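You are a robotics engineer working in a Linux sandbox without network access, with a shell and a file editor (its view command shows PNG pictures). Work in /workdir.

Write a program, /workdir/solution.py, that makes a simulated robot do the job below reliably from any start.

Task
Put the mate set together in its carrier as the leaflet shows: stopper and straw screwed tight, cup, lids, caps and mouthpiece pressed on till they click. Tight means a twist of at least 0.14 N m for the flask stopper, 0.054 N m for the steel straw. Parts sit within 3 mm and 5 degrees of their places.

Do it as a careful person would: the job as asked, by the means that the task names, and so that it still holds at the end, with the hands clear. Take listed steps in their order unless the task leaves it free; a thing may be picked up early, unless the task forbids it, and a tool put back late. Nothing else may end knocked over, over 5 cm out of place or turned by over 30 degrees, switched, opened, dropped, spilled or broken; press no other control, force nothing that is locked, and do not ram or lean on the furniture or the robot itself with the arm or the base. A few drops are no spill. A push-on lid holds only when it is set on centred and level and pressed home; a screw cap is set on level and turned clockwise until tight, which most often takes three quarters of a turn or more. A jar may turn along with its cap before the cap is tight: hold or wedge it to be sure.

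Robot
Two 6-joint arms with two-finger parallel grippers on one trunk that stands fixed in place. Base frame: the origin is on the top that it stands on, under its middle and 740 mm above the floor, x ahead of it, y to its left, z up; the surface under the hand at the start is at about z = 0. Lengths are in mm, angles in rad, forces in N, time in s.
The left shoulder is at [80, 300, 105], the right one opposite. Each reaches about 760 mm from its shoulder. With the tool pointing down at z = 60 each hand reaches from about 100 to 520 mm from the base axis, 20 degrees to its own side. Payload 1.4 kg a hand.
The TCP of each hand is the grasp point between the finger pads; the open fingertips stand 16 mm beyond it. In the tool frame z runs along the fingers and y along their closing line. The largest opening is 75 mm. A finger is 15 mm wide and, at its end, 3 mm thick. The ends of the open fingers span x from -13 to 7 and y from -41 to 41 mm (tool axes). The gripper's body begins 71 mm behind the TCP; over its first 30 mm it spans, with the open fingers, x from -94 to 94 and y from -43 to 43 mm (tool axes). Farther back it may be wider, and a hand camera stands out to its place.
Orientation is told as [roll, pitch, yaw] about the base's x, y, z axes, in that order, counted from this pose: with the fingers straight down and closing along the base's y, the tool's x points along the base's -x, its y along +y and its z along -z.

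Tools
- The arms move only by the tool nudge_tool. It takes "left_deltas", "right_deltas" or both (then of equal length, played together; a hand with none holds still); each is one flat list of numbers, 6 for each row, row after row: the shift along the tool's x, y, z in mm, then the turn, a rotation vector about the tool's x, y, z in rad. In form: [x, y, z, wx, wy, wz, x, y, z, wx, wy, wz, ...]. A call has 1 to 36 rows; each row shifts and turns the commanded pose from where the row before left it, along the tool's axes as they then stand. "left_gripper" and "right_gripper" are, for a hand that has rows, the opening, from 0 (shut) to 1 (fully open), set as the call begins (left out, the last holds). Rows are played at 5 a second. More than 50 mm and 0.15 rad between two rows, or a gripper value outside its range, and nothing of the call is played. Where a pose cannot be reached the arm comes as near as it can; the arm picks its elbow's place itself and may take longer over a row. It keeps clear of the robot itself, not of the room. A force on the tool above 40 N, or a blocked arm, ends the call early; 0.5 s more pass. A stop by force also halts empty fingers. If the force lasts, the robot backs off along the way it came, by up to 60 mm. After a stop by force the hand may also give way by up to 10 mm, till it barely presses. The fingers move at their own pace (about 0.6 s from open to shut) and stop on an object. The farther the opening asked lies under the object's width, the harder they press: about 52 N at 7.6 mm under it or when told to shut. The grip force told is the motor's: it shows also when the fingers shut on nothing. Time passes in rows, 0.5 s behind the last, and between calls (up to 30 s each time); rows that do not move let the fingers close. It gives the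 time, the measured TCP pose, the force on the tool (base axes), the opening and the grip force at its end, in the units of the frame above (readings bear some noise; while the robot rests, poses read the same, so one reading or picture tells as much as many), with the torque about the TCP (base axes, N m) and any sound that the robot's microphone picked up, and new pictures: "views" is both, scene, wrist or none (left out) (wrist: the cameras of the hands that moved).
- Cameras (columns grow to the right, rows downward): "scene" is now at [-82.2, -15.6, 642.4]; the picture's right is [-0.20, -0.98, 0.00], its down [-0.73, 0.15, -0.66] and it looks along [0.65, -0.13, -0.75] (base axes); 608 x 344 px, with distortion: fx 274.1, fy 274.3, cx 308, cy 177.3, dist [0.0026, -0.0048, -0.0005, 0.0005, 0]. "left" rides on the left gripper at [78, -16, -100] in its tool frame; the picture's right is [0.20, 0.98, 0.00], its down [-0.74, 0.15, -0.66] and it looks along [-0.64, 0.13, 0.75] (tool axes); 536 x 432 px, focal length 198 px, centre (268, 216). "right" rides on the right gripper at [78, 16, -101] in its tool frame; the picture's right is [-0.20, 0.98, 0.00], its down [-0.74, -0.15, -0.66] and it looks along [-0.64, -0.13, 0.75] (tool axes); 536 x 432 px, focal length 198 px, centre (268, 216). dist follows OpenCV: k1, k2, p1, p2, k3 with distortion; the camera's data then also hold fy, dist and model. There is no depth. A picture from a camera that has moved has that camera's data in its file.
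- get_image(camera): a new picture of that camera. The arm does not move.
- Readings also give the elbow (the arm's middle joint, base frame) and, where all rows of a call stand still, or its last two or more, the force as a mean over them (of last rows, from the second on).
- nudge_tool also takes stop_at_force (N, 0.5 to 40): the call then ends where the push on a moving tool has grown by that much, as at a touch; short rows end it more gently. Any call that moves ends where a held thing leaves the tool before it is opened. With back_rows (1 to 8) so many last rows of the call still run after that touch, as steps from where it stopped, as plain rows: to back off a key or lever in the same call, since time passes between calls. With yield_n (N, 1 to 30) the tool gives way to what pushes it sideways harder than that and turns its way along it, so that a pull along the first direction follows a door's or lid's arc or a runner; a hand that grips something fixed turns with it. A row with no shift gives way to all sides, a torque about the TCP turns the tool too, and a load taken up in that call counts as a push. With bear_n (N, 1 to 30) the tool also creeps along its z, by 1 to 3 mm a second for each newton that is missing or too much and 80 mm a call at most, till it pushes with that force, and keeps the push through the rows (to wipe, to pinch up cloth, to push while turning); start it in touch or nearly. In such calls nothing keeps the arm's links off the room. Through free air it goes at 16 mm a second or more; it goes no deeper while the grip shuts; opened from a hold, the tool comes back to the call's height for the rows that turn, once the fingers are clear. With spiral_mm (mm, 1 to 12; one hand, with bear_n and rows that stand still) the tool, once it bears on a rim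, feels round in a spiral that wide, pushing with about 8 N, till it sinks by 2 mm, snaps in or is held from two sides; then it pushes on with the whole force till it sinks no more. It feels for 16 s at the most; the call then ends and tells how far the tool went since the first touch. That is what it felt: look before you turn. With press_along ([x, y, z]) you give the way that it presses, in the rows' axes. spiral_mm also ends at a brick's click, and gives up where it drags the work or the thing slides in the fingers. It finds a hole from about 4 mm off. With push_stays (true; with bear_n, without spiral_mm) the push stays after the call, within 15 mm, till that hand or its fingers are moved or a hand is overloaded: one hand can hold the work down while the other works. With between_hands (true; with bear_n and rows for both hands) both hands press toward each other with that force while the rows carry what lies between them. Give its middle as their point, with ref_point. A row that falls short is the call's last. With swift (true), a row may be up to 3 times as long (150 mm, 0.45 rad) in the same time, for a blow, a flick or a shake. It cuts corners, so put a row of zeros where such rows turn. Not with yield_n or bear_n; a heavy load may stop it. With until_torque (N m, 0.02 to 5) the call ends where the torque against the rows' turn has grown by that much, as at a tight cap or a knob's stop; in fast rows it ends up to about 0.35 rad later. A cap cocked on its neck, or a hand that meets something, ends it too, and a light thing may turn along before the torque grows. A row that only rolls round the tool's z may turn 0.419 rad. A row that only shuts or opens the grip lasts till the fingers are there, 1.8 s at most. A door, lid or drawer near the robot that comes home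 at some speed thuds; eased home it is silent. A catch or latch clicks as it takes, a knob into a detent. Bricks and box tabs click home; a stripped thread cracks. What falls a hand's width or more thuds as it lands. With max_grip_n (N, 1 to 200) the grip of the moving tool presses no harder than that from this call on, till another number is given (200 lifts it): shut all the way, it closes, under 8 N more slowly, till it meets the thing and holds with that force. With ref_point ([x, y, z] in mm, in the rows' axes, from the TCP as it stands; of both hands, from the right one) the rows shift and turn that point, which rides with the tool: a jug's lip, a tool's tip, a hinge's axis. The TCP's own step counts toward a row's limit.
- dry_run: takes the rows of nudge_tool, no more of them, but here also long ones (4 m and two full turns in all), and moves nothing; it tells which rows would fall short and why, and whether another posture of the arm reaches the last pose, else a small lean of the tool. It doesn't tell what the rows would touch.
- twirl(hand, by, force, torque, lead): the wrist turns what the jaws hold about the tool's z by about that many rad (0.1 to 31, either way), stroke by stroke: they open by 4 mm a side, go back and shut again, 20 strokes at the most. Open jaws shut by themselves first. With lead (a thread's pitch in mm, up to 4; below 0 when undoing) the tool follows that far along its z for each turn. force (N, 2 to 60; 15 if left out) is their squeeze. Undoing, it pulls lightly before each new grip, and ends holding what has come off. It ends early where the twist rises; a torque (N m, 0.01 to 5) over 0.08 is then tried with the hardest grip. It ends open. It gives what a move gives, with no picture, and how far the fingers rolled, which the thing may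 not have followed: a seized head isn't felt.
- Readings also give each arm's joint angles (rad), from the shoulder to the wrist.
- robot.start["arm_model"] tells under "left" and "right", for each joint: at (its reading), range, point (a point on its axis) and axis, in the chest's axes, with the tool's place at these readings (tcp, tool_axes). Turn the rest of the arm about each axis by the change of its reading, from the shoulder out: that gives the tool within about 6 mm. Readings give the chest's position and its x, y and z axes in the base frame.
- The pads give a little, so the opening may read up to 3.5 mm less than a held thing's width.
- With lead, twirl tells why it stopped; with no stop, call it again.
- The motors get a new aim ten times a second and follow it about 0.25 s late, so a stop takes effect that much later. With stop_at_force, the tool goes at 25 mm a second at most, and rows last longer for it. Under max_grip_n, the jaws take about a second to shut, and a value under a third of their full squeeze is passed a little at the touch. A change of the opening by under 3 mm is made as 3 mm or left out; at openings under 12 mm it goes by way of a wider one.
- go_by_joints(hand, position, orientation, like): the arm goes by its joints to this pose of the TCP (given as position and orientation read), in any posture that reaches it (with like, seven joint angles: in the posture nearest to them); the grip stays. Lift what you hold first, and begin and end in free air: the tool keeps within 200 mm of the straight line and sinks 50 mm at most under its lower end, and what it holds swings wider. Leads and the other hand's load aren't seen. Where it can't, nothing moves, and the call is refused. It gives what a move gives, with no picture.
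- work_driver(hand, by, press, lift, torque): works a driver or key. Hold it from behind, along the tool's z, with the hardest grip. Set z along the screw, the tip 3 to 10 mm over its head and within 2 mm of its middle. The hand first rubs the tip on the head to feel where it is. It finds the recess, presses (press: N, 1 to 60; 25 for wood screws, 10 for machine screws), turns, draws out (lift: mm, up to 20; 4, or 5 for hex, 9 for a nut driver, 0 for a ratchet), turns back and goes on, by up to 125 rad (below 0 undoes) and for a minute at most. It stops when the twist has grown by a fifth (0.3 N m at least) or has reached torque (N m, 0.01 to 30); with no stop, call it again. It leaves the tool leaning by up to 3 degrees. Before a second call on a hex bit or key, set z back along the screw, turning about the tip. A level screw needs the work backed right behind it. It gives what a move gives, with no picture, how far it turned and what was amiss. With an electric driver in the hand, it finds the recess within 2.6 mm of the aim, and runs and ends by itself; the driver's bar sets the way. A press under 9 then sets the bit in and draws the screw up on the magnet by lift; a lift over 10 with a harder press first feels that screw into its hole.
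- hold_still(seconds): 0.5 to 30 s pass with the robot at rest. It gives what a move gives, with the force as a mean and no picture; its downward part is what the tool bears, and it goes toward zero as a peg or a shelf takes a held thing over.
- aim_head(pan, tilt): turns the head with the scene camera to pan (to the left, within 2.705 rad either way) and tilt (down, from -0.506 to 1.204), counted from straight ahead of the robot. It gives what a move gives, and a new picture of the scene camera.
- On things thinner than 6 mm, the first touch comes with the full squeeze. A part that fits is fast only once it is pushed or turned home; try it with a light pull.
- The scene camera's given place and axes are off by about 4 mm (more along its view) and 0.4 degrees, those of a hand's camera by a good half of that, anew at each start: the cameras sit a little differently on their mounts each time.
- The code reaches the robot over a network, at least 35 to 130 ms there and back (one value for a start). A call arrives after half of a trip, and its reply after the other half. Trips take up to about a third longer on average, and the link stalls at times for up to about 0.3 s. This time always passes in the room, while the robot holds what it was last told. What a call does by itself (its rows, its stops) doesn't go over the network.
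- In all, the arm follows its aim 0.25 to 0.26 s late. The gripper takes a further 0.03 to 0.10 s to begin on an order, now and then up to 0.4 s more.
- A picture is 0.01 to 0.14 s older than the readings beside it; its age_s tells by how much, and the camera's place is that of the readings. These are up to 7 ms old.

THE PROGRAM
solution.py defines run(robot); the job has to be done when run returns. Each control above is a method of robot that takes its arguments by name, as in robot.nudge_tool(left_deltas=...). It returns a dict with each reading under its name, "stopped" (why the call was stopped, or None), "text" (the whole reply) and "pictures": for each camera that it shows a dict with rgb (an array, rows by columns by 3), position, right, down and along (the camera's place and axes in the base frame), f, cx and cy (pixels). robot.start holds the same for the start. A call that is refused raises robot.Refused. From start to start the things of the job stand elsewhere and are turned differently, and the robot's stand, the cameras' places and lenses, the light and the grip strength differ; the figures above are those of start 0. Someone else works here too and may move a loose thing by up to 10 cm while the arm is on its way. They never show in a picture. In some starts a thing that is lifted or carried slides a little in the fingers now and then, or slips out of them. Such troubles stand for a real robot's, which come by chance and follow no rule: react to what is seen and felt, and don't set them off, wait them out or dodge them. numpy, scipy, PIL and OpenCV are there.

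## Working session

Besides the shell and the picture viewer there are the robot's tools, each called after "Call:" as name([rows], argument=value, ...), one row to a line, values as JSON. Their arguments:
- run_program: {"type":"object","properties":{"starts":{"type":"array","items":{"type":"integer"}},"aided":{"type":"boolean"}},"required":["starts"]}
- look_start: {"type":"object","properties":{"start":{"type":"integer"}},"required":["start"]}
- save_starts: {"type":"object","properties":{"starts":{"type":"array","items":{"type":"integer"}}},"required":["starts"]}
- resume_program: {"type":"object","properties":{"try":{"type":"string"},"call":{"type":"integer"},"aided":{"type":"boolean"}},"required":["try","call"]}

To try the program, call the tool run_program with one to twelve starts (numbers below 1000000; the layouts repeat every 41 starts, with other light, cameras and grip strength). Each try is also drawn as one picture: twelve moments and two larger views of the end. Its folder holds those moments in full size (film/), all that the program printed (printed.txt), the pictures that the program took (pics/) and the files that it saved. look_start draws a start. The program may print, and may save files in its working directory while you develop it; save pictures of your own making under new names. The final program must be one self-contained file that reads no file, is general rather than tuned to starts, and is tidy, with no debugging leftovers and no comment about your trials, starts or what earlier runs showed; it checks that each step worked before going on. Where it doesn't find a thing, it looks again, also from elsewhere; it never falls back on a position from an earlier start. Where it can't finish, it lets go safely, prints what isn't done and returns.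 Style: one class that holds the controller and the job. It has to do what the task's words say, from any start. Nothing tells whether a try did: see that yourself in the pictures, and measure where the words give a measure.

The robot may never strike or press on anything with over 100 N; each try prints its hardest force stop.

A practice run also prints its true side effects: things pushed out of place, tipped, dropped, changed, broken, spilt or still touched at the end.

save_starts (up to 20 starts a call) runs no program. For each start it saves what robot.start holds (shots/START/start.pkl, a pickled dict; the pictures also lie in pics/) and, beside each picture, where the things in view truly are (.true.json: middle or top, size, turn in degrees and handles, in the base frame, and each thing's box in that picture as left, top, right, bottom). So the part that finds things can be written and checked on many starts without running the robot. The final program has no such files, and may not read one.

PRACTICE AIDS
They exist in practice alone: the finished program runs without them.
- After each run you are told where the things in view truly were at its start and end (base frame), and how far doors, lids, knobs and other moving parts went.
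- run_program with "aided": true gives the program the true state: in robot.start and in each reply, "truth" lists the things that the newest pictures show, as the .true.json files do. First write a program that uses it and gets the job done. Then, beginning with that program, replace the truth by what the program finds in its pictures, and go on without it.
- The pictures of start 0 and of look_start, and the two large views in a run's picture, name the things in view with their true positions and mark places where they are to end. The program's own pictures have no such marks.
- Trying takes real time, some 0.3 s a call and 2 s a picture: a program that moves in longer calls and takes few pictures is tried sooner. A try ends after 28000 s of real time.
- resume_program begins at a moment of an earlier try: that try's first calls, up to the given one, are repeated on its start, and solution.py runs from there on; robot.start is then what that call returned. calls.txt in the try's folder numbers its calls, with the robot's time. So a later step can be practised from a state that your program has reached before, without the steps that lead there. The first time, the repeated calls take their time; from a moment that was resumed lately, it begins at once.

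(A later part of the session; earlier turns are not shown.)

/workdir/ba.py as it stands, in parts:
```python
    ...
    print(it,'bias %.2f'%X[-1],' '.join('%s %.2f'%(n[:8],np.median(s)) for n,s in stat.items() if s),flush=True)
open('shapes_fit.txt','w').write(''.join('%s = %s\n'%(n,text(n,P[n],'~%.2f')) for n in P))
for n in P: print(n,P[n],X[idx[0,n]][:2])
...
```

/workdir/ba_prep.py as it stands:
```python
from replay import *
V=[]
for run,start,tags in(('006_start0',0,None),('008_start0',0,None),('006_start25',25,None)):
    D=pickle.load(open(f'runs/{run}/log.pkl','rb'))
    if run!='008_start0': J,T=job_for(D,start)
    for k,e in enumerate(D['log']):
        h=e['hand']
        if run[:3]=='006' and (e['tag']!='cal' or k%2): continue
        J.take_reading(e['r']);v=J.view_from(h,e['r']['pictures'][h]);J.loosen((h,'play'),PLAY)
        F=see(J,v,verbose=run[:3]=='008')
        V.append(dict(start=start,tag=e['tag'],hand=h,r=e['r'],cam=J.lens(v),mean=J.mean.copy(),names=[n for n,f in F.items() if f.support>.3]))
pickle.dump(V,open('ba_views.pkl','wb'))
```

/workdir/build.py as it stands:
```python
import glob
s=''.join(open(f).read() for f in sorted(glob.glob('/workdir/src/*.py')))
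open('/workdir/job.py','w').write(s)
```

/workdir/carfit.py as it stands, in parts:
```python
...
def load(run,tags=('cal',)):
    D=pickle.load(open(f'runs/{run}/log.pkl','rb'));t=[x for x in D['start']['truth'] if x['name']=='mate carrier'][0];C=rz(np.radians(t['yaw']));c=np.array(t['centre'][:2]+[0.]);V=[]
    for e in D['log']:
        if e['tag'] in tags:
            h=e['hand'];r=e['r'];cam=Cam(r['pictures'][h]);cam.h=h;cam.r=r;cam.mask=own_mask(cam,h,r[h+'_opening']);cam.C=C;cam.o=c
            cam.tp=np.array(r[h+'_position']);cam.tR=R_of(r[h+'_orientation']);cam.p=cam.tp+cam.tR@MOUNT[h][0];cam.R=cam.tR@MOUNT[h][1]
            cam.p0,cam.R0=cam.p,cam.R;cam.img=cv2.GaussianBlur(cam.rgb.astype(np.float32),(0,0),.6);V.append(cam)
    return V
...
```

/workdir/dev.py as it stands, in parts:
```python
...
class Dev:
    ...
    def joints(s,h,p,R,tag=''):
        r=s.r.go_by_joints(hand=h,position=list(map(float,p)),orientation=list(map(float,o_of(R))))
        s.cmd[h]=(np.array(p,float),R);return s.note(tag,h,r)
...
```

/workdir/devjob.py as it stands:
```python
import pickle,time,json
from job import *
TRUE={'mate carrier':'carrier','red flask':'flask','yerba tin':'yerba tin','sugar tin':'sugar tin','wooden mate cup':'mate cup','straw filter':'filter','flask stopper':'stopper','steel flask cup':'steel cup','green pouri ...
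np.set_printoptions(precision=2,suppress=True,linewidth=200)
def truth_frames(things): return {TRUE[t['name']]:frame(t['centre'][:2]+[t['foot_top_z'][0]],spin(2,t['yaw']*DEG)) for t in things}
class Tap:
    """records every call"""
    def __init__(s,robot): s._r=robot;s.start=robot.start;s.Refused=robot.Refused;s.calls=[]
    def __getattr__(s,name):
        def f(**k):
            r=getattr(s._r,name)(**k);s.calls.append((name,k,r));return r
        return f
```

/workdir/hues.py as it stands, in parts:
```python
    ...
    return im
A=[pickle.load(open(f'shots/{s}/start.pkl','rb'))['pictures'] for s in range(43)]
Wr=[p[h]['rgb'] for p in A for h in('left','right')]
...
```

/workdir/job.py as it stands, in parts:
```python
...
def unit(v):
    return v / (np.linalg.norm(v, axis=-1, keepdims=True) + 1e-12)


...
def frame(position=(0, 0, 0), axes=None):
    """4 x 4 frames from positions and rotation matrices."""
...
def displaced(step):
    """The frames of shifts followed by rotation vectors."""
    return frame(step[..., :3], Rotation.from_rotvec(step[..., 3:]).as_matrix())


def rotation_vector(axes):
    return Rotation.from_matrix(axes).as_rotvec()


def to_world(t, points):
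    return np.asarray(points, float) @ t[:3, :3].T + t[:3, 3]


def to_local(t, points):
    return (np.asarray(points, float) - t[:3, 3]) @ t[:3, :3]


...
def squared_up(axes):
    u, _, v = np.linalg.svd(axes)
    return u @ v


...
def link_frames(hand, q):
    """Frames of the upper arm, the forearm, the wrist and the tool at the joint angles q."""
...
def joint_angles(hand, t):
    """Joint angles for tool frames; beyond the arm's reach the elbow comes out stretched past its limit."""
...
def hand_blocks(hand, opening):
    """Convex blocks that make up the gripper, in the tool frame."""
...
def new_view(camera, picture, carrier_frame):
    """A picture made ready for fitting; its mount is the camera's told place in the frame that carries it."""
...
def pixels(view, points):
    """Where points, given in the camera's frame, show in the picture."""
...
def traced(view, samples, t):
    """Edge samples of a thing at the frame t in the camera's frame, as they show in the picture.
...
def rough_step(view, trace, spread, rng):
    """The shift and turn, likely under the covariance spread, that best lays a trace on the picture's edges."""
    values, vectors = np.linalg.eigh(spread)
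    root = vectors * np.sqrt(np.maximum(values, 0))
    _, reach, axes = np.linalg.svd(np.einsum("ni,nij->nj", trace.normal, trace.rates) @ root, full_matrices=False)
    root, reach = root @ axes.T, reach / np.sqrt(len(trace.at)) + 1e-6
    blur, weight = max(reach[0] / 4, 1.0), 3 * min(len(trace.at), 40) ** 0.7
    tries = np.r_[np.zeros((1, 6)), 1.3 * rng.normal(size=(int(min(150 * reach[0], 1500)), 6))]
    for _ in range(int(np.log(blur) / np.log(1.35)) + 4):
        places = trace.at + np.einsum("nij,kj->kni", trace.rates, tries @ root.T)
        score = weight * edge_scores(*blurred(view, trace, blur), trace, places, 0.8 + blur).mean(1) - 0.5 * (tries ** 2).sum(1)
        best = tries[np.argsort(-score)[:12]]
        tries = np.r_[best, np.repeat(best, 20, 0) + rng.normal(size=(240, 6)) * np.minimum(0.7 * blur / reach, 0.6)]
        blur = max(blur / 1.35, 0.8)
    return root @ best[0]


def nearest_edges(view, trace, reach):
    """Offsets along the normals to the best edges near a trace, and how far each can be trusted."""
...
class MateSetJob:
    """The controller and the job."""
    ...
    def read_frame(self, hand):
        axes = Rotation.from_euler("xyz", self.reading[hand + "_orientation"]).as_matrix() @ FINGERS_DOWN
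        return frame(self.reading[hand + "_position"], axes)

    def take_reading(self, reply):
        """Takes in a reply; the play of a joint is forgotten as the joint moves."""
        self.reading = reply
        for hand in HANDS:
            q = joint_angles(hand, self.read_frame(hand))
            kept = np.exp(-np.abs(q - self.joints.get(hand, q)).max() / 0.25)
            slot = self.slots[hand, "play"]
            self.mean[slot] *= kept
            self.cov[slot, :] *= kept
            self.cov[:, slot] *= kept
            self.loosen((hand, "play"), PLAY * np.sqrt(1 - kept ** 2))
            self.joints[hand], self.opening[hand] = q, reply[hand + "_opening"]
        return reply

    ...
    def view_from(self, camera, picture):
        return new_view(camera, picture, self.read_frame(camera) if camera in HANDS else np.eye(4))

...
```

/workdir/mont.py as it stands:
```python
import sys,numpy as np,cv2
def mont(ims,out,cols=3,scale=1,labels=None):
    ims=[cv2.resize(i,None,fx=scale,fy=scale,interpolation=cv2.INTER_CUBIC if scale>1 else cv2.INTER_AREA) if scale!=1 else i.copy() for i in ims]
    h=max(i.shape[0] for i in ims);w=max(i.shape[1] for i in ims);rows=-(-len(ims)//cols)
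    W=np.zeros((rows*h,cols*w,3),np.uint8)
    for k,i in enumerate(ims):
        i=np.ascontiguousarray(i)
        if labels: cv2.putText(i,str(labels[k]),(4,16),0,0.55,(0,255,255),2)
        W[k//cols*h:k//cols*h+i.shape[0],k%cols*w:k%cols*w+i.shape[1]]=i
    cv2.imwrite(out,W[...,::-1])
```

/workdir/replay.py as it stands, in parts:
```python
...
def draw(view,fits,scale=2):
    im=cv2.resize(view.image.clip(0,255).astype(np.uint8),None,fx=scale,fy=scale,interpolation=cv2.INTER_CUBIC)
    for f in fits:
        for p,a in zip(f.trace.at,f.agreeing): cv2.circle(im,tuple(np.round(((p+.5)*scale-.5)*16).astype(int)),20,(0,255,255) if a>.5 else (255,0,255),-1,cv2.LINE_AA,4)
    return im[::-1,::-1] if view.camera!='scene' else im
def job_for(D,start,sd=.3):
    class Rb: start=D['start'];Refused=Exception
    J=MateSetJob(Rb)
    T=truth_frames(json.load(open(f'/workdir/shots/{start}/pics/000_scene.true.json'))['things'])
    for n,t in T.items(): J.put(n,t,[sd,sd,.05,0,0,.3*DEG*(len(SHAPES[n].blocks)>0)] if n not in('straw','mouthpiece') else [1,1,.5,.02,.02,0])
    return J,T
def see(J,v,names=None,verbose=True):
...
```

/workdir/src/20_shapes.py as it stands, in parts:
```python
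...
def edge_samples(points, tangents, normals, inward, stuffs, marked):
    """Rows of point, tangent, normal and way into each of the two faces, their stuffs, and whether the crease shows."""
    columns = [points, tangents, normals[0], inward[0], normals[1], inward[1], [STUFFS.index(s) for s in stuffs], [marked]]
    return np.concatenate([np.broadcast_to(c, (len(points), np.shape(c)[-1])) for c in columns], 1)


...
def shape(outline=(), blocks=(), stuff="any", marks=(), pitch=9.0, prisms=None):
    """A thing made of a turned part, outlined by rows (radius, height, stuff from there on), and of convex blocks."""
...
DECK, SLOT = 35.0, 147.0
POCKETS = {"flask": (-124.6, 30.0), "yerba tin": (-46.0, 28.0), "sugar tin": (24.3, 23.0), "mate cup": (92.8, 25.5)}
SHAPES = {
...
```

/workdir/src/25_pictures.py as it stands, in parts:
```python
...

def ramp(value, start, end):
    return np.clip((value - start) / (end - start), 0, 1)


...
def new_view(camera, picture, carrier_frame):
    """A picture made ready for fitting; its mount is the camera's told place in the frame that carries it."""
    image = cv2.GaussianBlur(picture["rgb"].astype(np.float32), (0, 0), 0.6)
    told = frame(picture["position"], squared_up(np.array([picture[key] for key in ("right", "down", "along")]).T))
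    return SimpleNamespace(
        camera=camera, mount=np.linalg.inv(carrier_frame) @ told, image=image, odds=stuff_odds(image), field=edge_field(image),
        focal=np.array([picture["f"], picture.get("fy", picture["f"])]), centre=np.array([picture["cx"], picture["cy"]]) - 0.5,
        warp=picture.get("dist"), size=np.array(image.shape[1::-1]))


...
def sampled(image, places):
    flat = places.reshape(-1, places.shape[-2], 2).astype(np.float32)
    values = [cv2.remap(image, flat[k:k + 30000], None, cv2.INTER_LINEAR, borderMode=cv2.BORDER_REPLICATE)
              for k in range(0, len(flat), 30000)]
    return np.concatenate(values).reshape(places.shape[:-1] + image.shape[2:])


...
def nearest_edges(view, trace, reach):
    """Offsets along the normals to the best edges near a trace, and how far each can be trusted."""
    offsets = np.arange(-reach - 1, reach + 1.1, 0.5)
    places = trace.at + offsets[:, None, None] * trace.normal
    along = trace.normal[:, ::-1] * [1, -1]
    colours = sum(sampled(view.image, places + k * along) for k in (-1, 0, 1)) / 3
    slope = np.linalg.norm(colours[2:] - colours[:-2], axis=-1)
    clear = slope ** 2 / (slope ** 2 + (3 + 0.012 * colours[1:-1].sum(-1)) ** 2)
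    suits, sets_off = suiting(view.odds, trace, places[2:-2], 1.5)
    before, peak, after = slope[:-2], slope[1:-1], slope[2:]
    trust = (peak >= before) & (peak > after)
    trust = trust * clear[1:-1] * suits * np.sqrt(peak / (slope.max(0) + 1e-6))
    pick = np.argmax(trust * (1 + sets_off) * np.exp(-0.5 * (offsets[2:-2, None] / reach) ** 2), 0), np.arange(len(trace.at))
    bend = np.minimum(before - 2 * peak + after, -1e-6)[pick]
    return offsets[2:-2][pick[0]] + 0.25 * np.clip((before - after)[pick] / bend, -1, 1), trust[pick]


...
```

View /workdir/v/a.png

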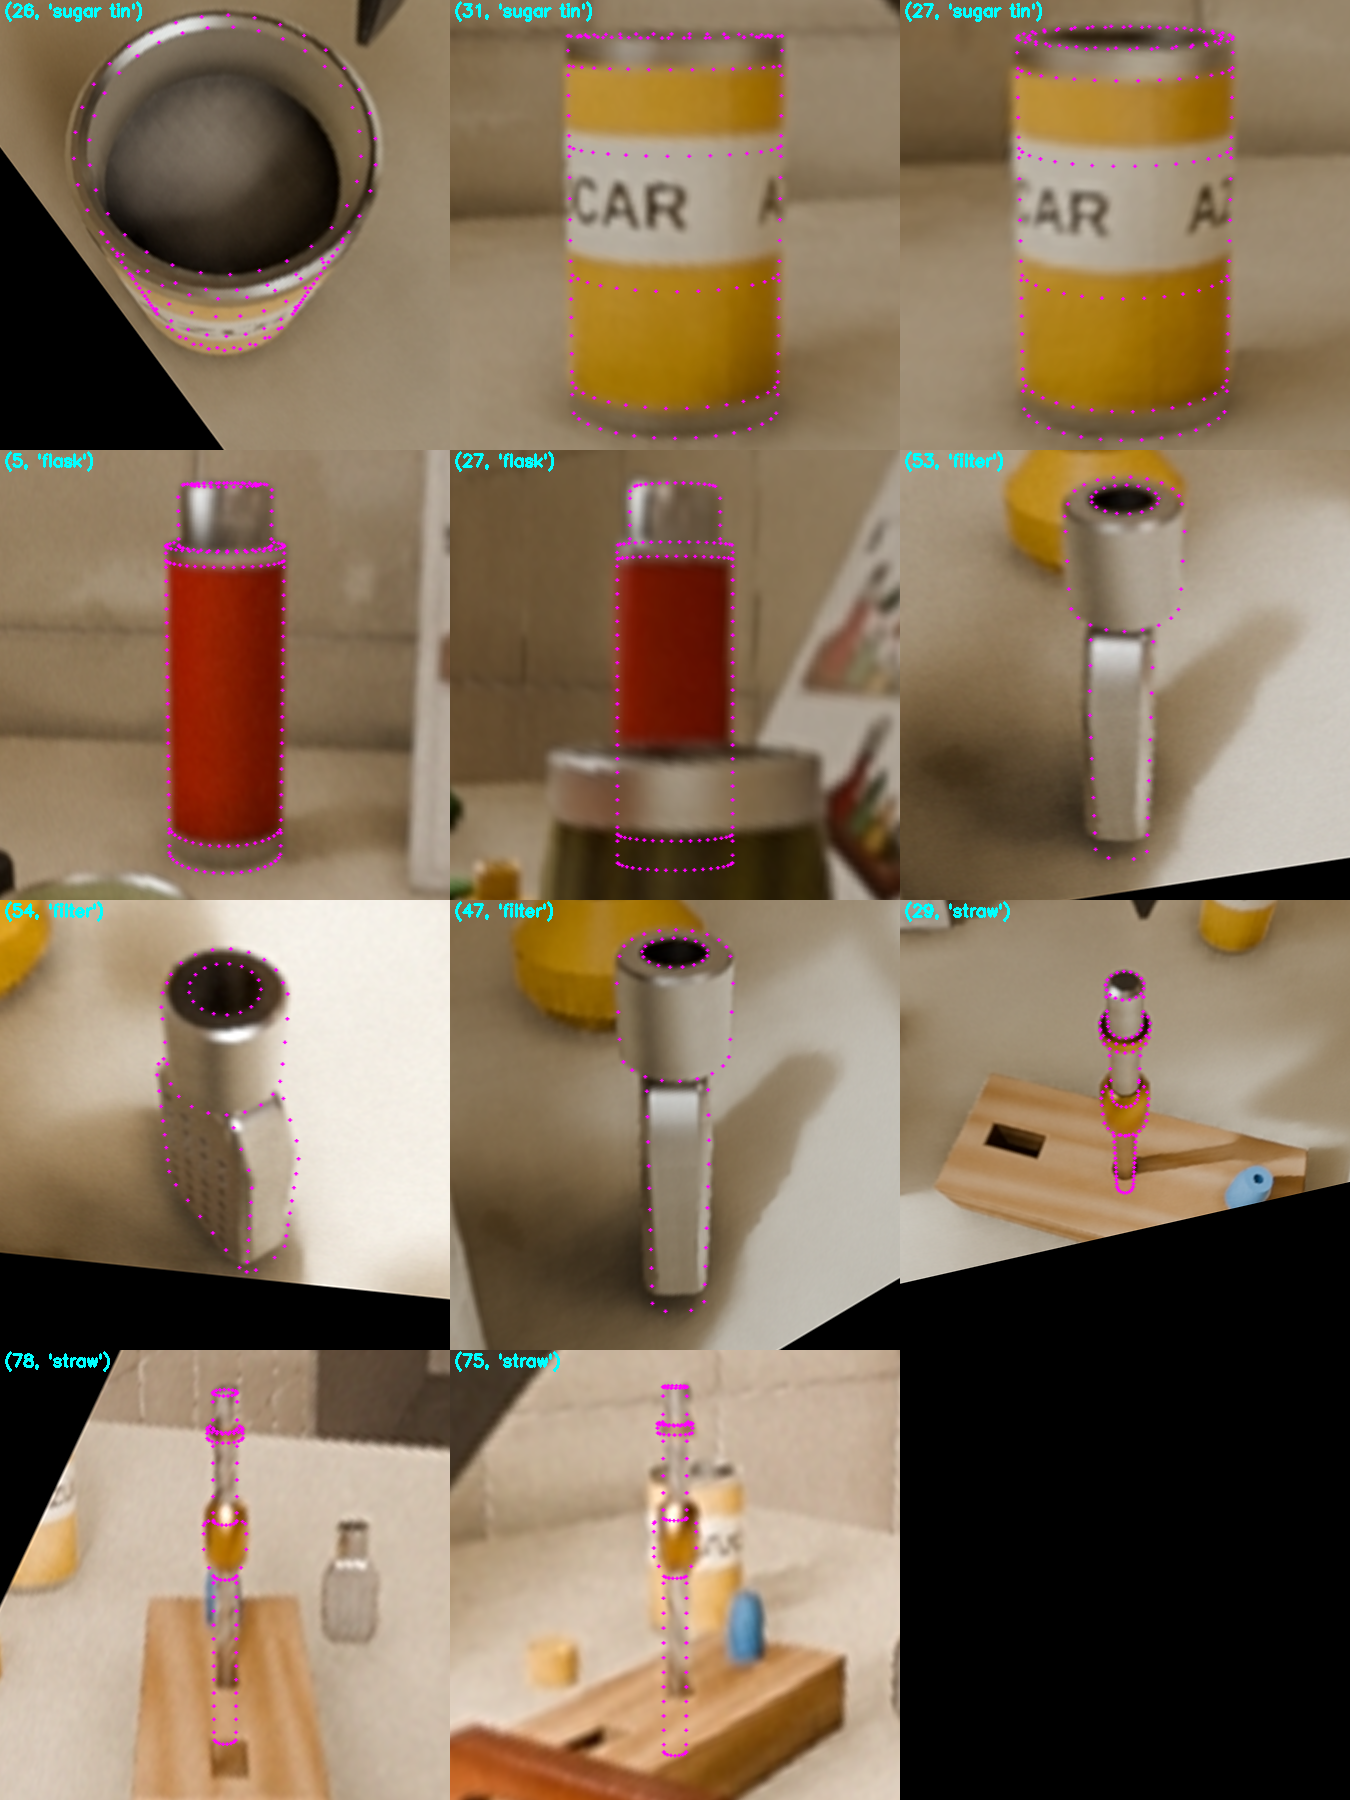

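```bash
cd /workdir; python - <<'E'
s=open('src/25_pictures.py').read()
s=s.replace('''image=image, odds''','''image=image, light=light, odds''').replace('''    told = frame(picture''','''    light = cv2.GaussianBlur((picture["rgb"].astype(np.float32) / 255) ** GAMMA, (0, 0), 0.6)
    told = frame(picture''')
s=s.replace('''    colours = sum(sampled(view.image, places + k * along) for k in (-1, 0, 1)) / 3
    slope = np.linalg.norm(colours[2:] - colours[:-2], axis=-1)
    clear = slope ** 2 / (slope ** 2 + (3 + 0.012 * colours[1:-1].sum(-1)) ** 2)
''','''    light = sum(sampled(view.light, places + k * along) for k in (-1, 0, 1)) / 3
    colours = 255 * light ** (1 / GAMMA)
    slope = np.linalg.norm(colours[2:] - colours[:-2], axis=-1)
    clear = slope ** 2 / (slope ** 2 + (3 + 0.012 * colours[1:-1].sum(-1)) ** 2)
    slope = np.linalg.norm(light[2:] - light[:-2], axis=-1) * 255
''')
s=s.replace('def ramp(','import os\nGAMMA = float(os.environ.get("GAMMA", 2.2))\n\n\ndef ramp(')
open('src/25_pictures.py','w').write(s)
L=dict(l.strip().split(' = ',1) for l in open('shapes_fit.txt'))
L['yerba tin']='shape([(0, 0, "steel"), ((r:=~26.8), 0, "steel"), (r, ~5.5, "green"), (r, ~43.4, "white"), (r, ~76, "green"), (r, ~93.5, "steel"), (r, (h:=~100) - 1, "steel"), (r - 1, h, "steel"), ((i:=~24) + .7, h, "steel"), (i, h - 1, "mirror"), (i, 80, "any"), (0, 80)])'
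L['sugar tin']='shape([(0, 0, "steel"), ((r:=~21.8), 0, "steel"), (r, ~5.5, "yellow"), (r, ~34, "white"), (r, ~59, "yellow"), (r, ~71.5, "steel"), (r, (h:=~78) - 1, "steel"), (r - 1, h, "steel"), ((i:=~19) + .7, h, "steel"), (i, h - 1, "mirror"), (i, 58, "any"), (0, 58)])'
L['mate cup']=L['mate cup'].replace('(~26.18, (h:=~86.93), "steel")','((b:=~26.3), (h:=~87.8) - 2, "steel"), (b - 2, h, "steel")')
L['filter']='shape([(0, (z:=~38), "steel"), ((r:=~7), z, "steel"), (r, (h:=~52) - .8, "steel"), (r - .8, h, "steel"), ((i:=~3.85), h, "black"), (i, 42, "any"), (0, 42)], blocks=[np.array([[s * t, u * y, k] for t, w, a, b, c, d in [(~4.2, ~11.4, ~8.5, ~3, ~30, ~6.5)] for s in (1, -1) for u in (1, -1) for y, k in ((a, 0), (w, b), (w, c), (d, z))])], stuff="steel", pitch=4)'
L['straw']='shape([(0, 0, "steel"), ((r:=~3.9), 0, "steel"), (r, ~64, "brass"), ((b:=~7.2), ~69.5, "brass"), (b, ~85, "brass"), (r, ~90, "steel"), (r, (z:=~111.5), "brass"), ((c:=~5.8), z, "brass"), (c, (y:=~114.4), "brass"), (r, y, "steel"), (r, (h:=~127.5) - 1, "steel"), (r - 1, h, "steel"), (0, h)])'
open('shapes.txt','w').write(''.join('%s = %s\n'%x for x in L.items()))
E
python build.py; for g in 1.0 1.6 2.2; do echo gamma $g; GAMMA=$g OMP_NUM_THREADS=1 python ba.py shapes.txt 5 | tail -16 | cut -c1-250; done
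```

```text
gamma 1.0
4 bias -0.05 carrier 0.25 holder 0.26 flask 0.25 yerba ti 0.35 sugar ti 0.29 mate cup 0.28 filter 0.48 stopper 0.25 steel cu 0.25 green li 0.45 yellow l 0.37 green ca 0.22 yellow c 0.22 straw 0.29 mouthpie 0.17
carrier [ 171.27   47.62   35.87  182.22   58.63   35.92   72.54 -124.87   29.75  -46.34   27.7    24.36   22.68   92.81   25.35  146.82    5.1    12.05] [ 0.37 -0.05]
holder [29.72 74.37 29.36 49.94  5.43 12.45] [-0.12 -0.22]
flask [ 28.43  13.98 149.24 156.08  22.22 182.51  20.23 184.74  16.25] [-0.05 -0.37]
yerba tin [26.88  5.4  43.5  75.84 93.11 99.31 23.81] [-0.22 -0.59]
sugar tin [21.68  5.99 34.2  58.79 71.27 77.43 19.34] [-0.43  0.32]
mate cup [23.19 23.24 23.52 26.51 28.   27.84 25.63 74.92 26.42 87.16 20.95] [0.59 0.63]
filter [37.73  6.93 51.37  3.86  3.91 11.01  7.79  4.65 29.87  6.28] [0.22 0.12]
stopper [14.85 12.87 18.31 26.27 17.25 29.83  8.17] [0.23 0.27]
steel cup [29.01  3.42 47.9  25.91 52.39] [-0.32 -0.06]
green lid [ 6.   26.39 16.51 14.25 28.01  9.32 39.66  7.07] [-0.06 -0.17]
yellow lid [ 5.69 21.66 15.44 11.82 27.89  6.66 40.07  4.56] [0.12 0.09]
green cap [13.22 16.49] [ 0.05 -0.42]
yellow cap [10.76 16.91] [0.01 0.18]
straw [  3.94  65.24   7.08  68.63  86.5   89.58 111.5    5.76 114.47 127.09] [ 0.2  -0.33]
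mouthpiece [ 6.75 16.08  5.05 23.84  1.62] [0.2  0.33]
gamma 1.6
4 bias -0.03 carrier 0.23 holder 0.26 flask 0.21 yerba ti 0.32 sugar ti 0.25 mate cup 0.26 filter 0.45 stopper 0.23 steel cu 0.22 green li 0.35 yellow l 0.31 green ca 0.18 yellow c 0.18 straw 0.26 mouthpie 0.13
carrier [ 171.12   47.7    36.14  182.06   58.92   35.89   72.86 -124.77   29.94  -46.37   27.89   24.22   22.92   92.68   25.57  146.61    5.3    12.24] [0.19 0.02]
holder [29.73 74.4  29.44 49.93  5.63 12.63] [-0.16 -0.13]
flask [ 28.67  13.82 149.41 155.84  22.32 182.71  20.14 184.64  16.48] [-0.06 -0.35]
yerba tin [26.92  5.51 43.84 75.94 93.36 99.45 23.94] [-0.2  -0.53]
sugar tin [21.87  5.56 34.48 58.56 71.58 77.31 19.56] [-0.41  0.28]
mate cup [23.41 23.49 23.69 26.68 28.13 28.01 25.78 75.21 26.5  87.34 21.17] [0.48 0.61]
filter [37.94  6.93 51.51  4.    3.86 11.    7.55  4.74 29.97  6.2 ] [0.21 0.15]
stopper [15.07 13.06 18.53 26.17 17.34 30.09  8.  ] [0.27 0.05]
steel cup [28.99  3.68 48.19 25.92 52.55] [-0.33 -0.02]
green lid [ 5.96 26.47 16.81 14.63 28.03  9.37 40.06  7.24] [-0.03 -0.12]
yellow lid [ 6.21 21.92 15.83 11.92 28.21  6.84 40.3   4.7 ] [0.26 0.11]
green cap [13.28 16.67] [ 0.08 -0.39]
yellow cap [10.95 16.83] [-0.05  0.19]
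straw [  3.94  65.23   7.16  68.73  86.36  89.66 111.66   5.9  114.63 127.26] [ 0.17 -0.38]
mouthpiece [ 6.74 16.18  5.02 23.94  1.72] [0.24 0.34]
gamma 2.2
4 bias -0.01 carrier 0.22 holder 0.24 flask 0.24 yerba ti 0.28 sugar ti 0.23 mate cup 0.24 filter 0.45 stopper 0.22 steel cu 0.20 green li 0.31 yellow l 0.28 green ca 0.15 yellow c 0.17 straw 0.26 mouthpie 0.11
carrier [ 171.01   47.76   36.29  181.94   59.12   35.87   73.03 -124.71   30.08  -46.39   28.02   24.11   23.09   92.55   25.75  146.48    5.42   12.37] [0.05 0.06]
holder [29.73 74.4  29.52 49.87  5.76 12.79] [-0.25 -0.11]
flask [ 28.78  13.76 149.47 155.74  22.39 182.53  20.32 184.54  16.95] [-0.02 -0.34]
yerba tin [26.94  5.52 44.05 76.   93.48 99.53 24.04] [-0.21 -0.45]
sugar tin [21.99  5.54 34.64 58.51 71.74 77.33 19.73] [-0.36  0.22]
mate cup [23.58 23.66 23.8  26.79 28.24 28.13 25.88 75.36 26.54 87.46 21.31] [0.42 0.61]
filter [38.1   6.95 51.6   4.09  3.79 11.03  7.42  4.88 30.05  6.12] [0.23 0.14]
stopper [15.22 13.12 18.65 26.2  17.39 30.21  7.84] [ 0.27 -0.03]
steel cup [28.97  3.89 48.35 25.94 52.64] [-0.34 -0.03]
green lid [ 6.   26.68 16.61 14.66 28.11  9.44 40.13  7.37] [-0.02 -0.16]
yellow lid [ 6.49 22.02 16.13 11.98 28.35  6.92 40.39  4.77] [0.34 0.1 ]
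green cap [13.32 16.78] [ 0.08 -0.37]
yellow cap [11.03 16.86] [-0.07  0.18]
straw [  3.94  65.23   7.18  68.79  86.65  89.87 111.74   5.92 114.8  127.47] [ 0.23 -0.38]
mouthpiece [ 6.72 16.22  4.98 24.02  1.78] [0.35 0.3 ]
```

```bash
cd /workdir
python - <<'E'
from replay import *
D=pickle.load(open('runs/007_start23/log.pkl','rb'));L=D['log']
print([(e['tag'],e['hand'],e['r'][e['hand']+'_opening']) for e in L if e['r'].get('pictures')])
ims=[]
E=[e for e in L if e['r'].get('pictures') and e['hand']=='right']
for e in (E[0],E[len(E)//2]):
    p=e['r']['pictures']['right'];v=new_view('right',p,np.eye(4));op=e['r']['right_opening']
    im=cv2.resize((255*(p['rgb'][150:340,130:430]/255)**.6).astype(np.uint8),None,fx=4,fy=4,interpolation=cv2.INTER_CUBIC)
    for b in hand_blocks('right',op)[:4]:
        for k,q in enumerate(pixels(v,to_local(MOUNTS['right'],b))):
            q=((q+.5-[130,150])*4).astype(int);cv2.circle(im,tuple(q),3,(255,0,255),-1);cv2.putText(im,str(k),tuple(q+4),0,.45,(0,255,255))
    ims.append(im)
mont(ims,'v/a.png',1)
E
```

```text
[('fl1.00', 'left', 75.0), ('fl0.66', 'left', 50.0), ('fl0.33', 'left', 25.0), ('fl0.00', 'left', 0.0), ('side', 'right', 75.0), ('side2', 'right', 75.0), ('fr1.00', 'right', 75.0), ('fr0.66', 'right', 50.0), ('fr0.33', 'right', 25.0), ('fr0.00', 'right', 0.0)]
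```

View /workdir/v/a.png

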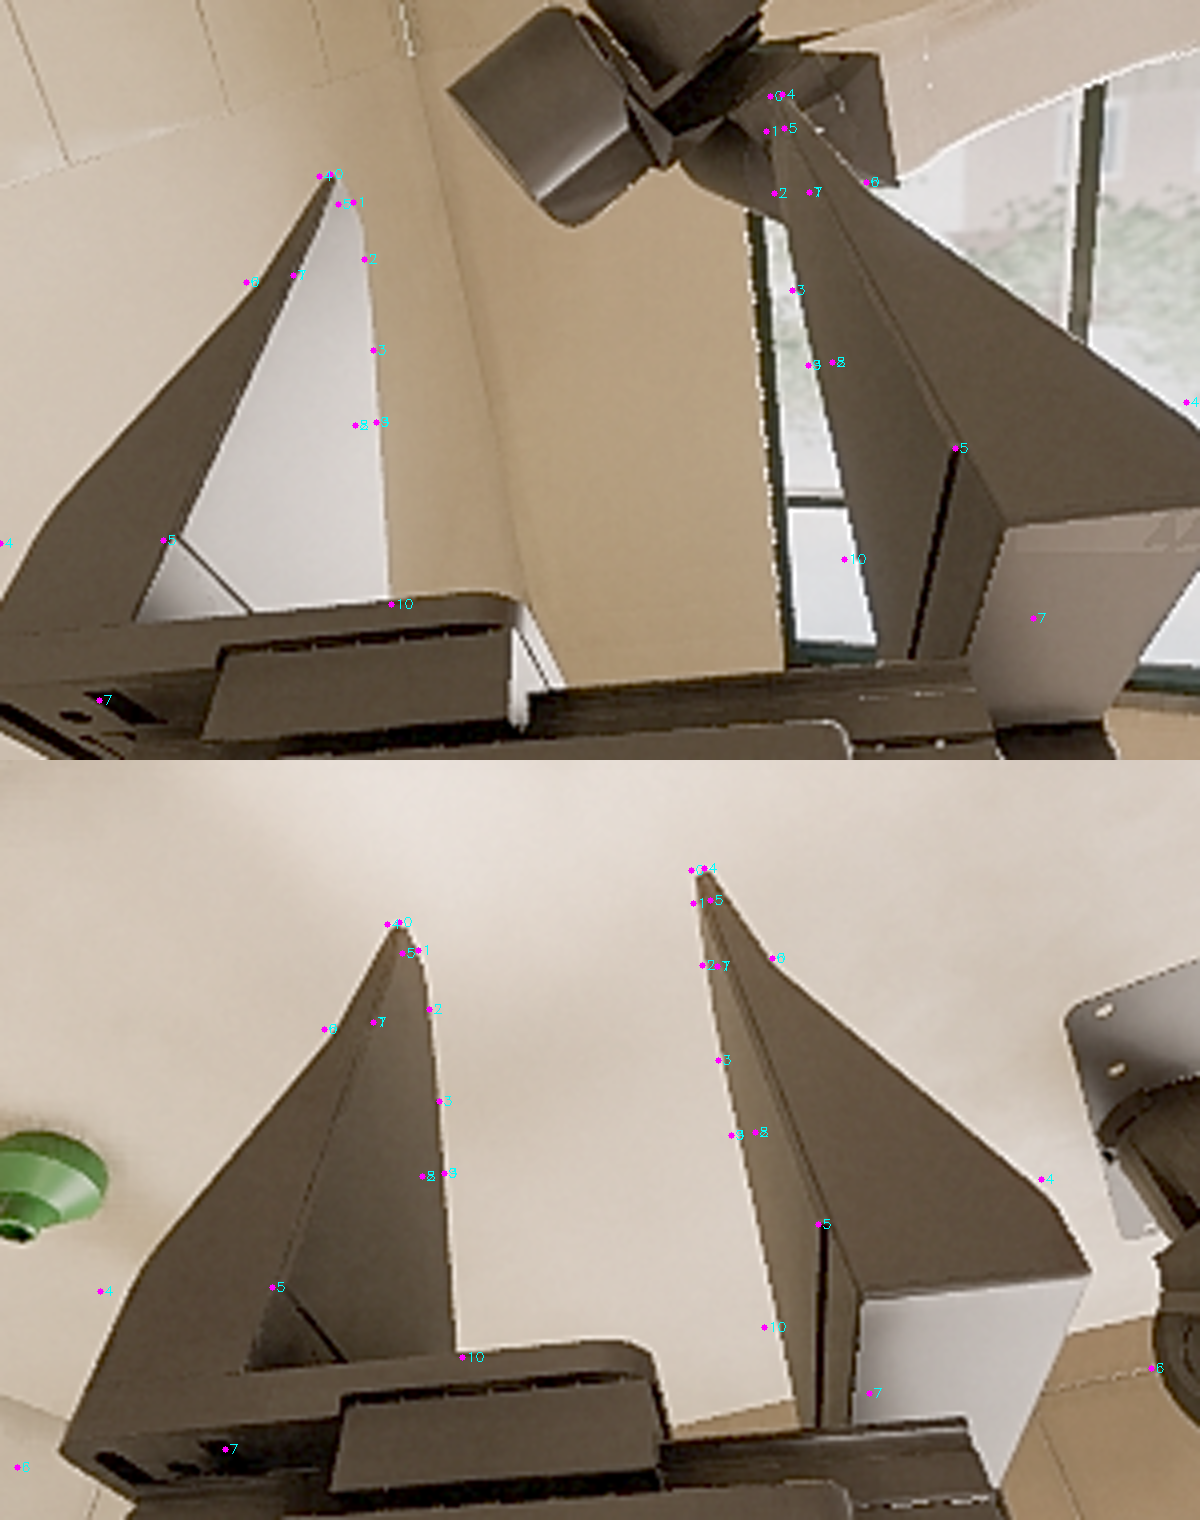

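```bash
cd /workdir; cat > fingerfit.py <<'E'
from replay import *
# right hand, open: polylines (x,y,z), the way into the finger along y
LINES=[([[-3,-37.5,14],[-27,-37.5,-13],[-42,-37.5,-32]],-1),([[9,-40,11],[9,-44.5,-12],[10,-56,-47]],1),([[-3,37.5,14],[-27,37.5,-13],[-42,37.5,-32]],1),([[9,40,11],[9,44.5,-12],[10,58,-47]],-1)]
def lines(dy,side,op=75):
    S=[];k=0
    for pts,way in LINES:
        pts=np.array(pts,float);pts[:,1]+=dy[k:k+3]+np.sign(pts[:,1])*(op-75)/2;k+=3;pts=pts*[1,-side,1];w=np.array([0,-side*way,0.])
        for a,b in zip(pts,pts[1:]): S.append(edge_samples(np.linspace(a,b,12)[1:-1],unit(b-a),[[1,0,0],[-1,0,0]],[w,w],('steel','steel'),False))
    return np.concatenate(S)
V=[]
for s in range(43):
    D=pickle.load(open(f'shots/{s}/start.pkl','rb'))
    class Rb: start=D;Refused=Exception
    J=MateSetJob(Rb)
    for h in HANDS:
        v=J.view_from(h,D['pictures'][h]);V.append([s,h,v,np.zeros(6),D[h+'_opening']])
print(np.std([v[2].mount[:3,3] for v in V if v[1]=='left'],0),np.mean([v[2].mount[:3,3] for v in V if v[1]=='left'],0),np.std([v[4] for v in V]))
dy=np.zeros(12);sd=np.array([2.3]*3+[.25*DEG]*3);rng=np.random.default_rng(0)
for it in range(6):
    H=np.eye(12)/9;g=-dy/9;B=[];R=[]
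    for e in V:
        s,h,v,x,op=e;S=lines(dy,HANDS[h]);seen=np.linalg.inv(v.mount@displaced(x));tr=traced(v,S,seen)
        Jc=np.stack([(pixels(v,to_world(np.linalg.inv(v.mount@displaced(x+1e-4*d)),S[:,:3]))-tr.at)/1e-4 for d in np.eye(6)],-1)
        if it==0:
            tr.rates=Jc;e[3]=rough_step(v,tr,np.diag(sd**2),rng);continue
        off,trust=nearest_edges(v,tr,3 if it<3 else 2);nr=np.einsum('ni,nij->nj',tr.normal,tr.rates)
        A=np.c_[np.stack([np.sum(nr[:,:3]*(lines(dy+d,HANDS[h])[:,:3]-S[:,:3]),1) for d in np.eye(12)*.01],1)/.01,np.einsum('ni,nij->nj',tr.normal,Jc)]
        w=trust/(1+(off/(1.5 if it<3 else .7))**2)**2/.4**2;hh=A.T*w@A;b=A.T*w@off;hh[12:,12:]+=np.diag(1/sd**2);b[12:]-=x/sd**2
        K=np.linalg.solve(hh[12:,12:],np.c_[hh[12:,:12],b[12:]]);H+=hh[:12,:12]-hh[:12,12:]@K[:,:12];g+=b[:12]-hh[:12,12:]@K[:,12];B.append(K);R.append(np.median(abs(off)))
    if it:
        d=np.linalg.solve(H,g);dy+=d
        for e,K in zip(V,B): e[3]=e[3]+K[:,12]-K[:,:12]@d
        print(dy,np.percentile(R,[50,90,100]))
for h in HANDS:
    X=np.array([e[3] for e in V if e[1]==h])/[1,1,1,DEG,DEG,DEG];print(h,X.mean(0),X.std(0),abs(X).max(0))
print(np.sqrt(np.diag(np.linalg.inv(hh[12:,12:])))/[1,1,1,DEG,DEG,DEG])
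for e in V[:2]: print(e[1],e[2].mount[:3,:3]@e[3][:3])
k=0
for pts,way in LINES: p=np.array(pts,float);p[:,1]+=dy[k:k+3];k+=3;print(p.round(2).tolist())
E
python fingerfit.py
```

```text
[0.44 0.46 0.17] [  78.15  -16.23 -100.94] 0.08487575623671606
[ 1.16  0.21 -0.31  0.57  0.95 -0.79 -0.46  0.5   1.42  0.31 -0.11  0.05] [0.44 0.56 0.99]
[ 1.15  0.24 -0.36  0.45  0.89 -0.92 -0.48  0.49  1.5   0.38 -0.06  0.13] [0.08 0.12 0.36]
[ 1.17  0.24 -0.36  0.46  0.9  -0.91 -0.5   0.5   1.5   0.38 -0.07  0.11] [0.07 0.1  0.26]
[ 1.17  0.24 -0.35  0.46  0.91 -0.91 -0.5   0.51  1.5   0.38 -0.08  0.1 ] [0.07 0.1  0.25]
[ 1.17  0.24 -0.35  0.46  0.91 -0.91 -0.5   0.51  1.5   0.38 -0.07  0.1 ] [0.06 0.09 0.23]
left [ 0.3  -2.02  0.31  0.06 -0.01  0.01] [1.62 1.32 2.5  0.12 0.09 0.13] [5.45 5.09 6.8  0.27 0.28 0.33]
right [-0.31 -1.47 -0.43  0.02 -0.02 -0.02] [1.35 1.54 2.85 0.11 0.11 0.13] [3.23 5.68 6.37 0.3  0.29 0.31]
[0.51 0.26 0.2  0.13 0.19 0.11]
left [1.29 0.67 2.4 ]
right [-3.22 -1.91  2.09]
[[-3.0, -36.33, 14.0], [-27.0, -37.26, -13.0], [-42.0, -37.85, -32.0]]
[[9.0, -39.54, 11.0], [9.0, -43.59, -12.0], [10.0, -56.91, -47.0]]
[[-3.0, 37.0, 14.0], [-27.0, 38.01, -13.0], [-42.0, 39.0, -32.0]]
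[[9.0, 40.38, 11.0], [9.0, 44.43, -12.0], [10.0, 58.1, -47.0]]
```

```bash
cd /workdir; python - <<'E'
from replay import *
D=pickle.load(open('runs/008_start0/log.pkl','rb'));J,T=job_for(D,0);M={h:[] for h in HANDS};Q=[]
for e in D['log']:
    h=e['hand'];J.take_reading(e['r']);p=e['r']['pictures'][h]
    told=frame(p['position'],squared_up(np.array([p['right'],p['down'],p['along']]).T))
    m=np.linalg.inv(J.read_frame(h))@told;q=np.array(e['r'][h+'_joint angles'])[[0,1,3,4,5,6]]
    m2=np.linalg.inv(link_frames(h,q)[3])@told
    M[h].append(np.r_[m[:3,3],rotation_vector(m[:3,:3]@MOUNTS[h][:3,:3].T)/DEG,m2[:3,3],rotation_vector(m2[:3,:3]@MOUNTS[h][:3,:3].T)/DEG]);Q.append(q-J.joints[h])
for h in HANDS: print(np.mean(M[h],0));print(np.std(M[h],0))
print(np.mean(Q,0)/DEG,np.std(Q,0)/DEG)
print(e['r']['text'][:900])
E
```

```text
[  77.9   -16.6  -100.7    -0.02   -0.06   -0.03  187.08   -9.81   39.51  -46.29   13.99   14.36]
[  0.3    0.27   0.31   0.06   0.06   0.04 115.76 130.58 136.88  49.69  33.07  70.42]
[  78.71   16.22 -100.44   -0.03   -0.04    0.05   18.47   46.37 -182.45  -53.24    4.92    0.07]
[ 0.38  0.57  0.31  0.07  0.06  0.06 63.17 40.76 87.76 32.28 64.81  0.06]
[18.8   0.   -0.01 -0.02 82.19 -7.27] [31.41  0.06  0.1   0.1  37.57 48.53]
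t: 272.3
left_position: [609.3, 361.6, 67.6]
left_orientation: [-0.06, -0.583, 0.386]
left_ft_force: [-3.4, 0.4, -0.2]
left_mean force: [-2.34, 0.03, -0.91]
left_wrist_torque: [-0.05, -0.05, -0.04]
left_opening: 74.9
left_gripper_force: 0.0
left_joint angles: [-0.101, 0.775, 0.0, 1.042, 0.747, 1.67, 0.239]
left_elbow: [264.1, 321.0, 294.0]
right_position: [128.9, -537.3, 290.4]
right_orientation: [-0.058, -0.684, -1.156]
right_ft_force: [-0.6, -0.4, 0.2]
right_mean force: [0.38, -0.4, 0.15]
right_wrist_torque: [-0.01, 0.0, 0.02]
right_opening: 74.9
right_gripper_force: 0.1
right_joint angles: [-1.286, -0.36, 0.0, 1.525, 1.29, 1.545, -0.101]
right_elbow: [40.1, -229.9, 352.0]
left joints allow a turn about the tool's z of: [2.269, -1.745]
chest position: [-0.1, -0.1, 104.9]
chest axes: [[1.0, 0.0, 0.0], [0.0, 1.0, 0.0], [0.0, 0.0, 1.0]]
head pan, tilt: [-0.199, 0.845]
```

```bash
cd /workdir; python - <<'E'
from replay import *
D=pickle.load(open('runs/008_start0/log.pkl','rb'));J,T=job_for(D,0);R=[]
for h in HANDS:
    L=[]
    for e in D['log']:
        if e['hand']!=h: continue
        J.take_reading(e['r']);p=e['r']['pictures'][h]
        told=frame(p['position'],squared_up(np.array([p['right'],p['down'],p['along']]).T));L.append((J.read_frame(h),told,np.array(e['r'][h+'_joint angles']),np.array(e['r'][h+'_elbow'])))
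    m=np.mean([np.linalg.inv(a)@b for a,b,_,_ in L],0);m[:3,:3]=squared_up(m[:3,:3])
    qa=np.array([joint_angles(h,a) for a,b,_,_ in L]);qb=np.array([joint_angles(h,b@np.linalg.inv(m)) for a,b,_,_ in L]);qc=np.array([c[[1,3,4]] for _,_,c,_ in L])
    print(h,'tcp-joints',np.std(qa[:,1:4]-qc,0)/DEG,'cam-joints',np.std(qb[:,1:4]-qc,0)/DEG,'tcp-cam',np.std(qa-qb,0)/DEG)
    el=np.array([d for *_,d in L])
    print(np.std([link_frames(h,q)[1][:3,3] for q in qa]-el,0),np.std([link_frames(h,q)[1][:3,3] for q in qb]-el,0))
    print(np.std([np.linalg.inv(a)[:3,:3].T@(np.linalg.inv(a)@b-m)[:3,3] for a,b,_,_ in L],0), m[:3,3])
E
```

```text
left tcp-joints [0.06 0.07 0.09] cam-joints [0.08 0.12 0.08] tcp-cam [0.05 0.09 0.15 0.15 0.06 0.12]
[0.39 0.27 0.3 ] [0.4  0.33 0.3 ]
[0.3  0.24 0.17] [  77.9  -16.6 -100.7]
right tcp-joints [0.06 0.11 0.1 ] cam-joints [0.18 0.37 0.22] tcp-cam [0.09 0.15 0.31 0.19 0.09 0.11]
[0.44 0.33 0.36] [0.52 0.43 0.87]
[0.27 0.23 0.2 ] [  78.71   16.22 -100.44]
```

```bash
cd /workdir; python - <<'E'
from replay import *
V=pickle.load(open('ba_views.pkl','rb'));O=pickle.load(open('ba_out.pkl','rb'))
T=truth_frames(json.load(open('shots/0/pics/000_scene.true.json'))['things'])['leaflet']
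from scipy.optimize import minimize
def rectify(i,lean,y0=-96.5):
    v=V[i];p=v['r']['pictures'][v['hand']];x,s=np.meshgrid(np.arange(-230,230.),np.arange(310,-20,-1.))
    Y=to_local(O['cams'][i],to_world(T,np.dstack([x,y0+s*np.sin(lean),s*np.cos(lean)])));uv=(Y[...,:2]/np.maximum(Y[...,2:],1)*p['f']+[267.5,215.5]).astype(np.float32)
    return cv2.remap(p['rgb'],uv,None,cv2.INTER_LINEAR)
L=[]
for i,v in enumerate(V):
    if v['start']: continue
    Y=to_local(O['cams'][i],to_world(T,[[-210,-96,0],[210,-96,0],[-210,16,265],[210,16,265]]));uv=Y[:,:2]/Y[:,2:]*198
    if (Y[:,2]>0).all() and (abs(uv)<[260,210]).all(): L.append(i)
print(L)
ims=[]
for i in L[:6]:
    im=rectify(i,23*DEG).copy()
    for x in(-210,0,210): cv2.line(im,(x+230,0),(x+230,330),(0,255,255))
    for s in(0,100,200,288): cv2.line(im,(0,310-s),(460,310-s),(0,255,255))
    ims.append(im)
mont(ims,'v/a.png',3,1.2,L)
E
```

```text
[1, 4, 5, 12, 15, 19, 21, 22, 27, 29, 44, 47, 57, 69]
```

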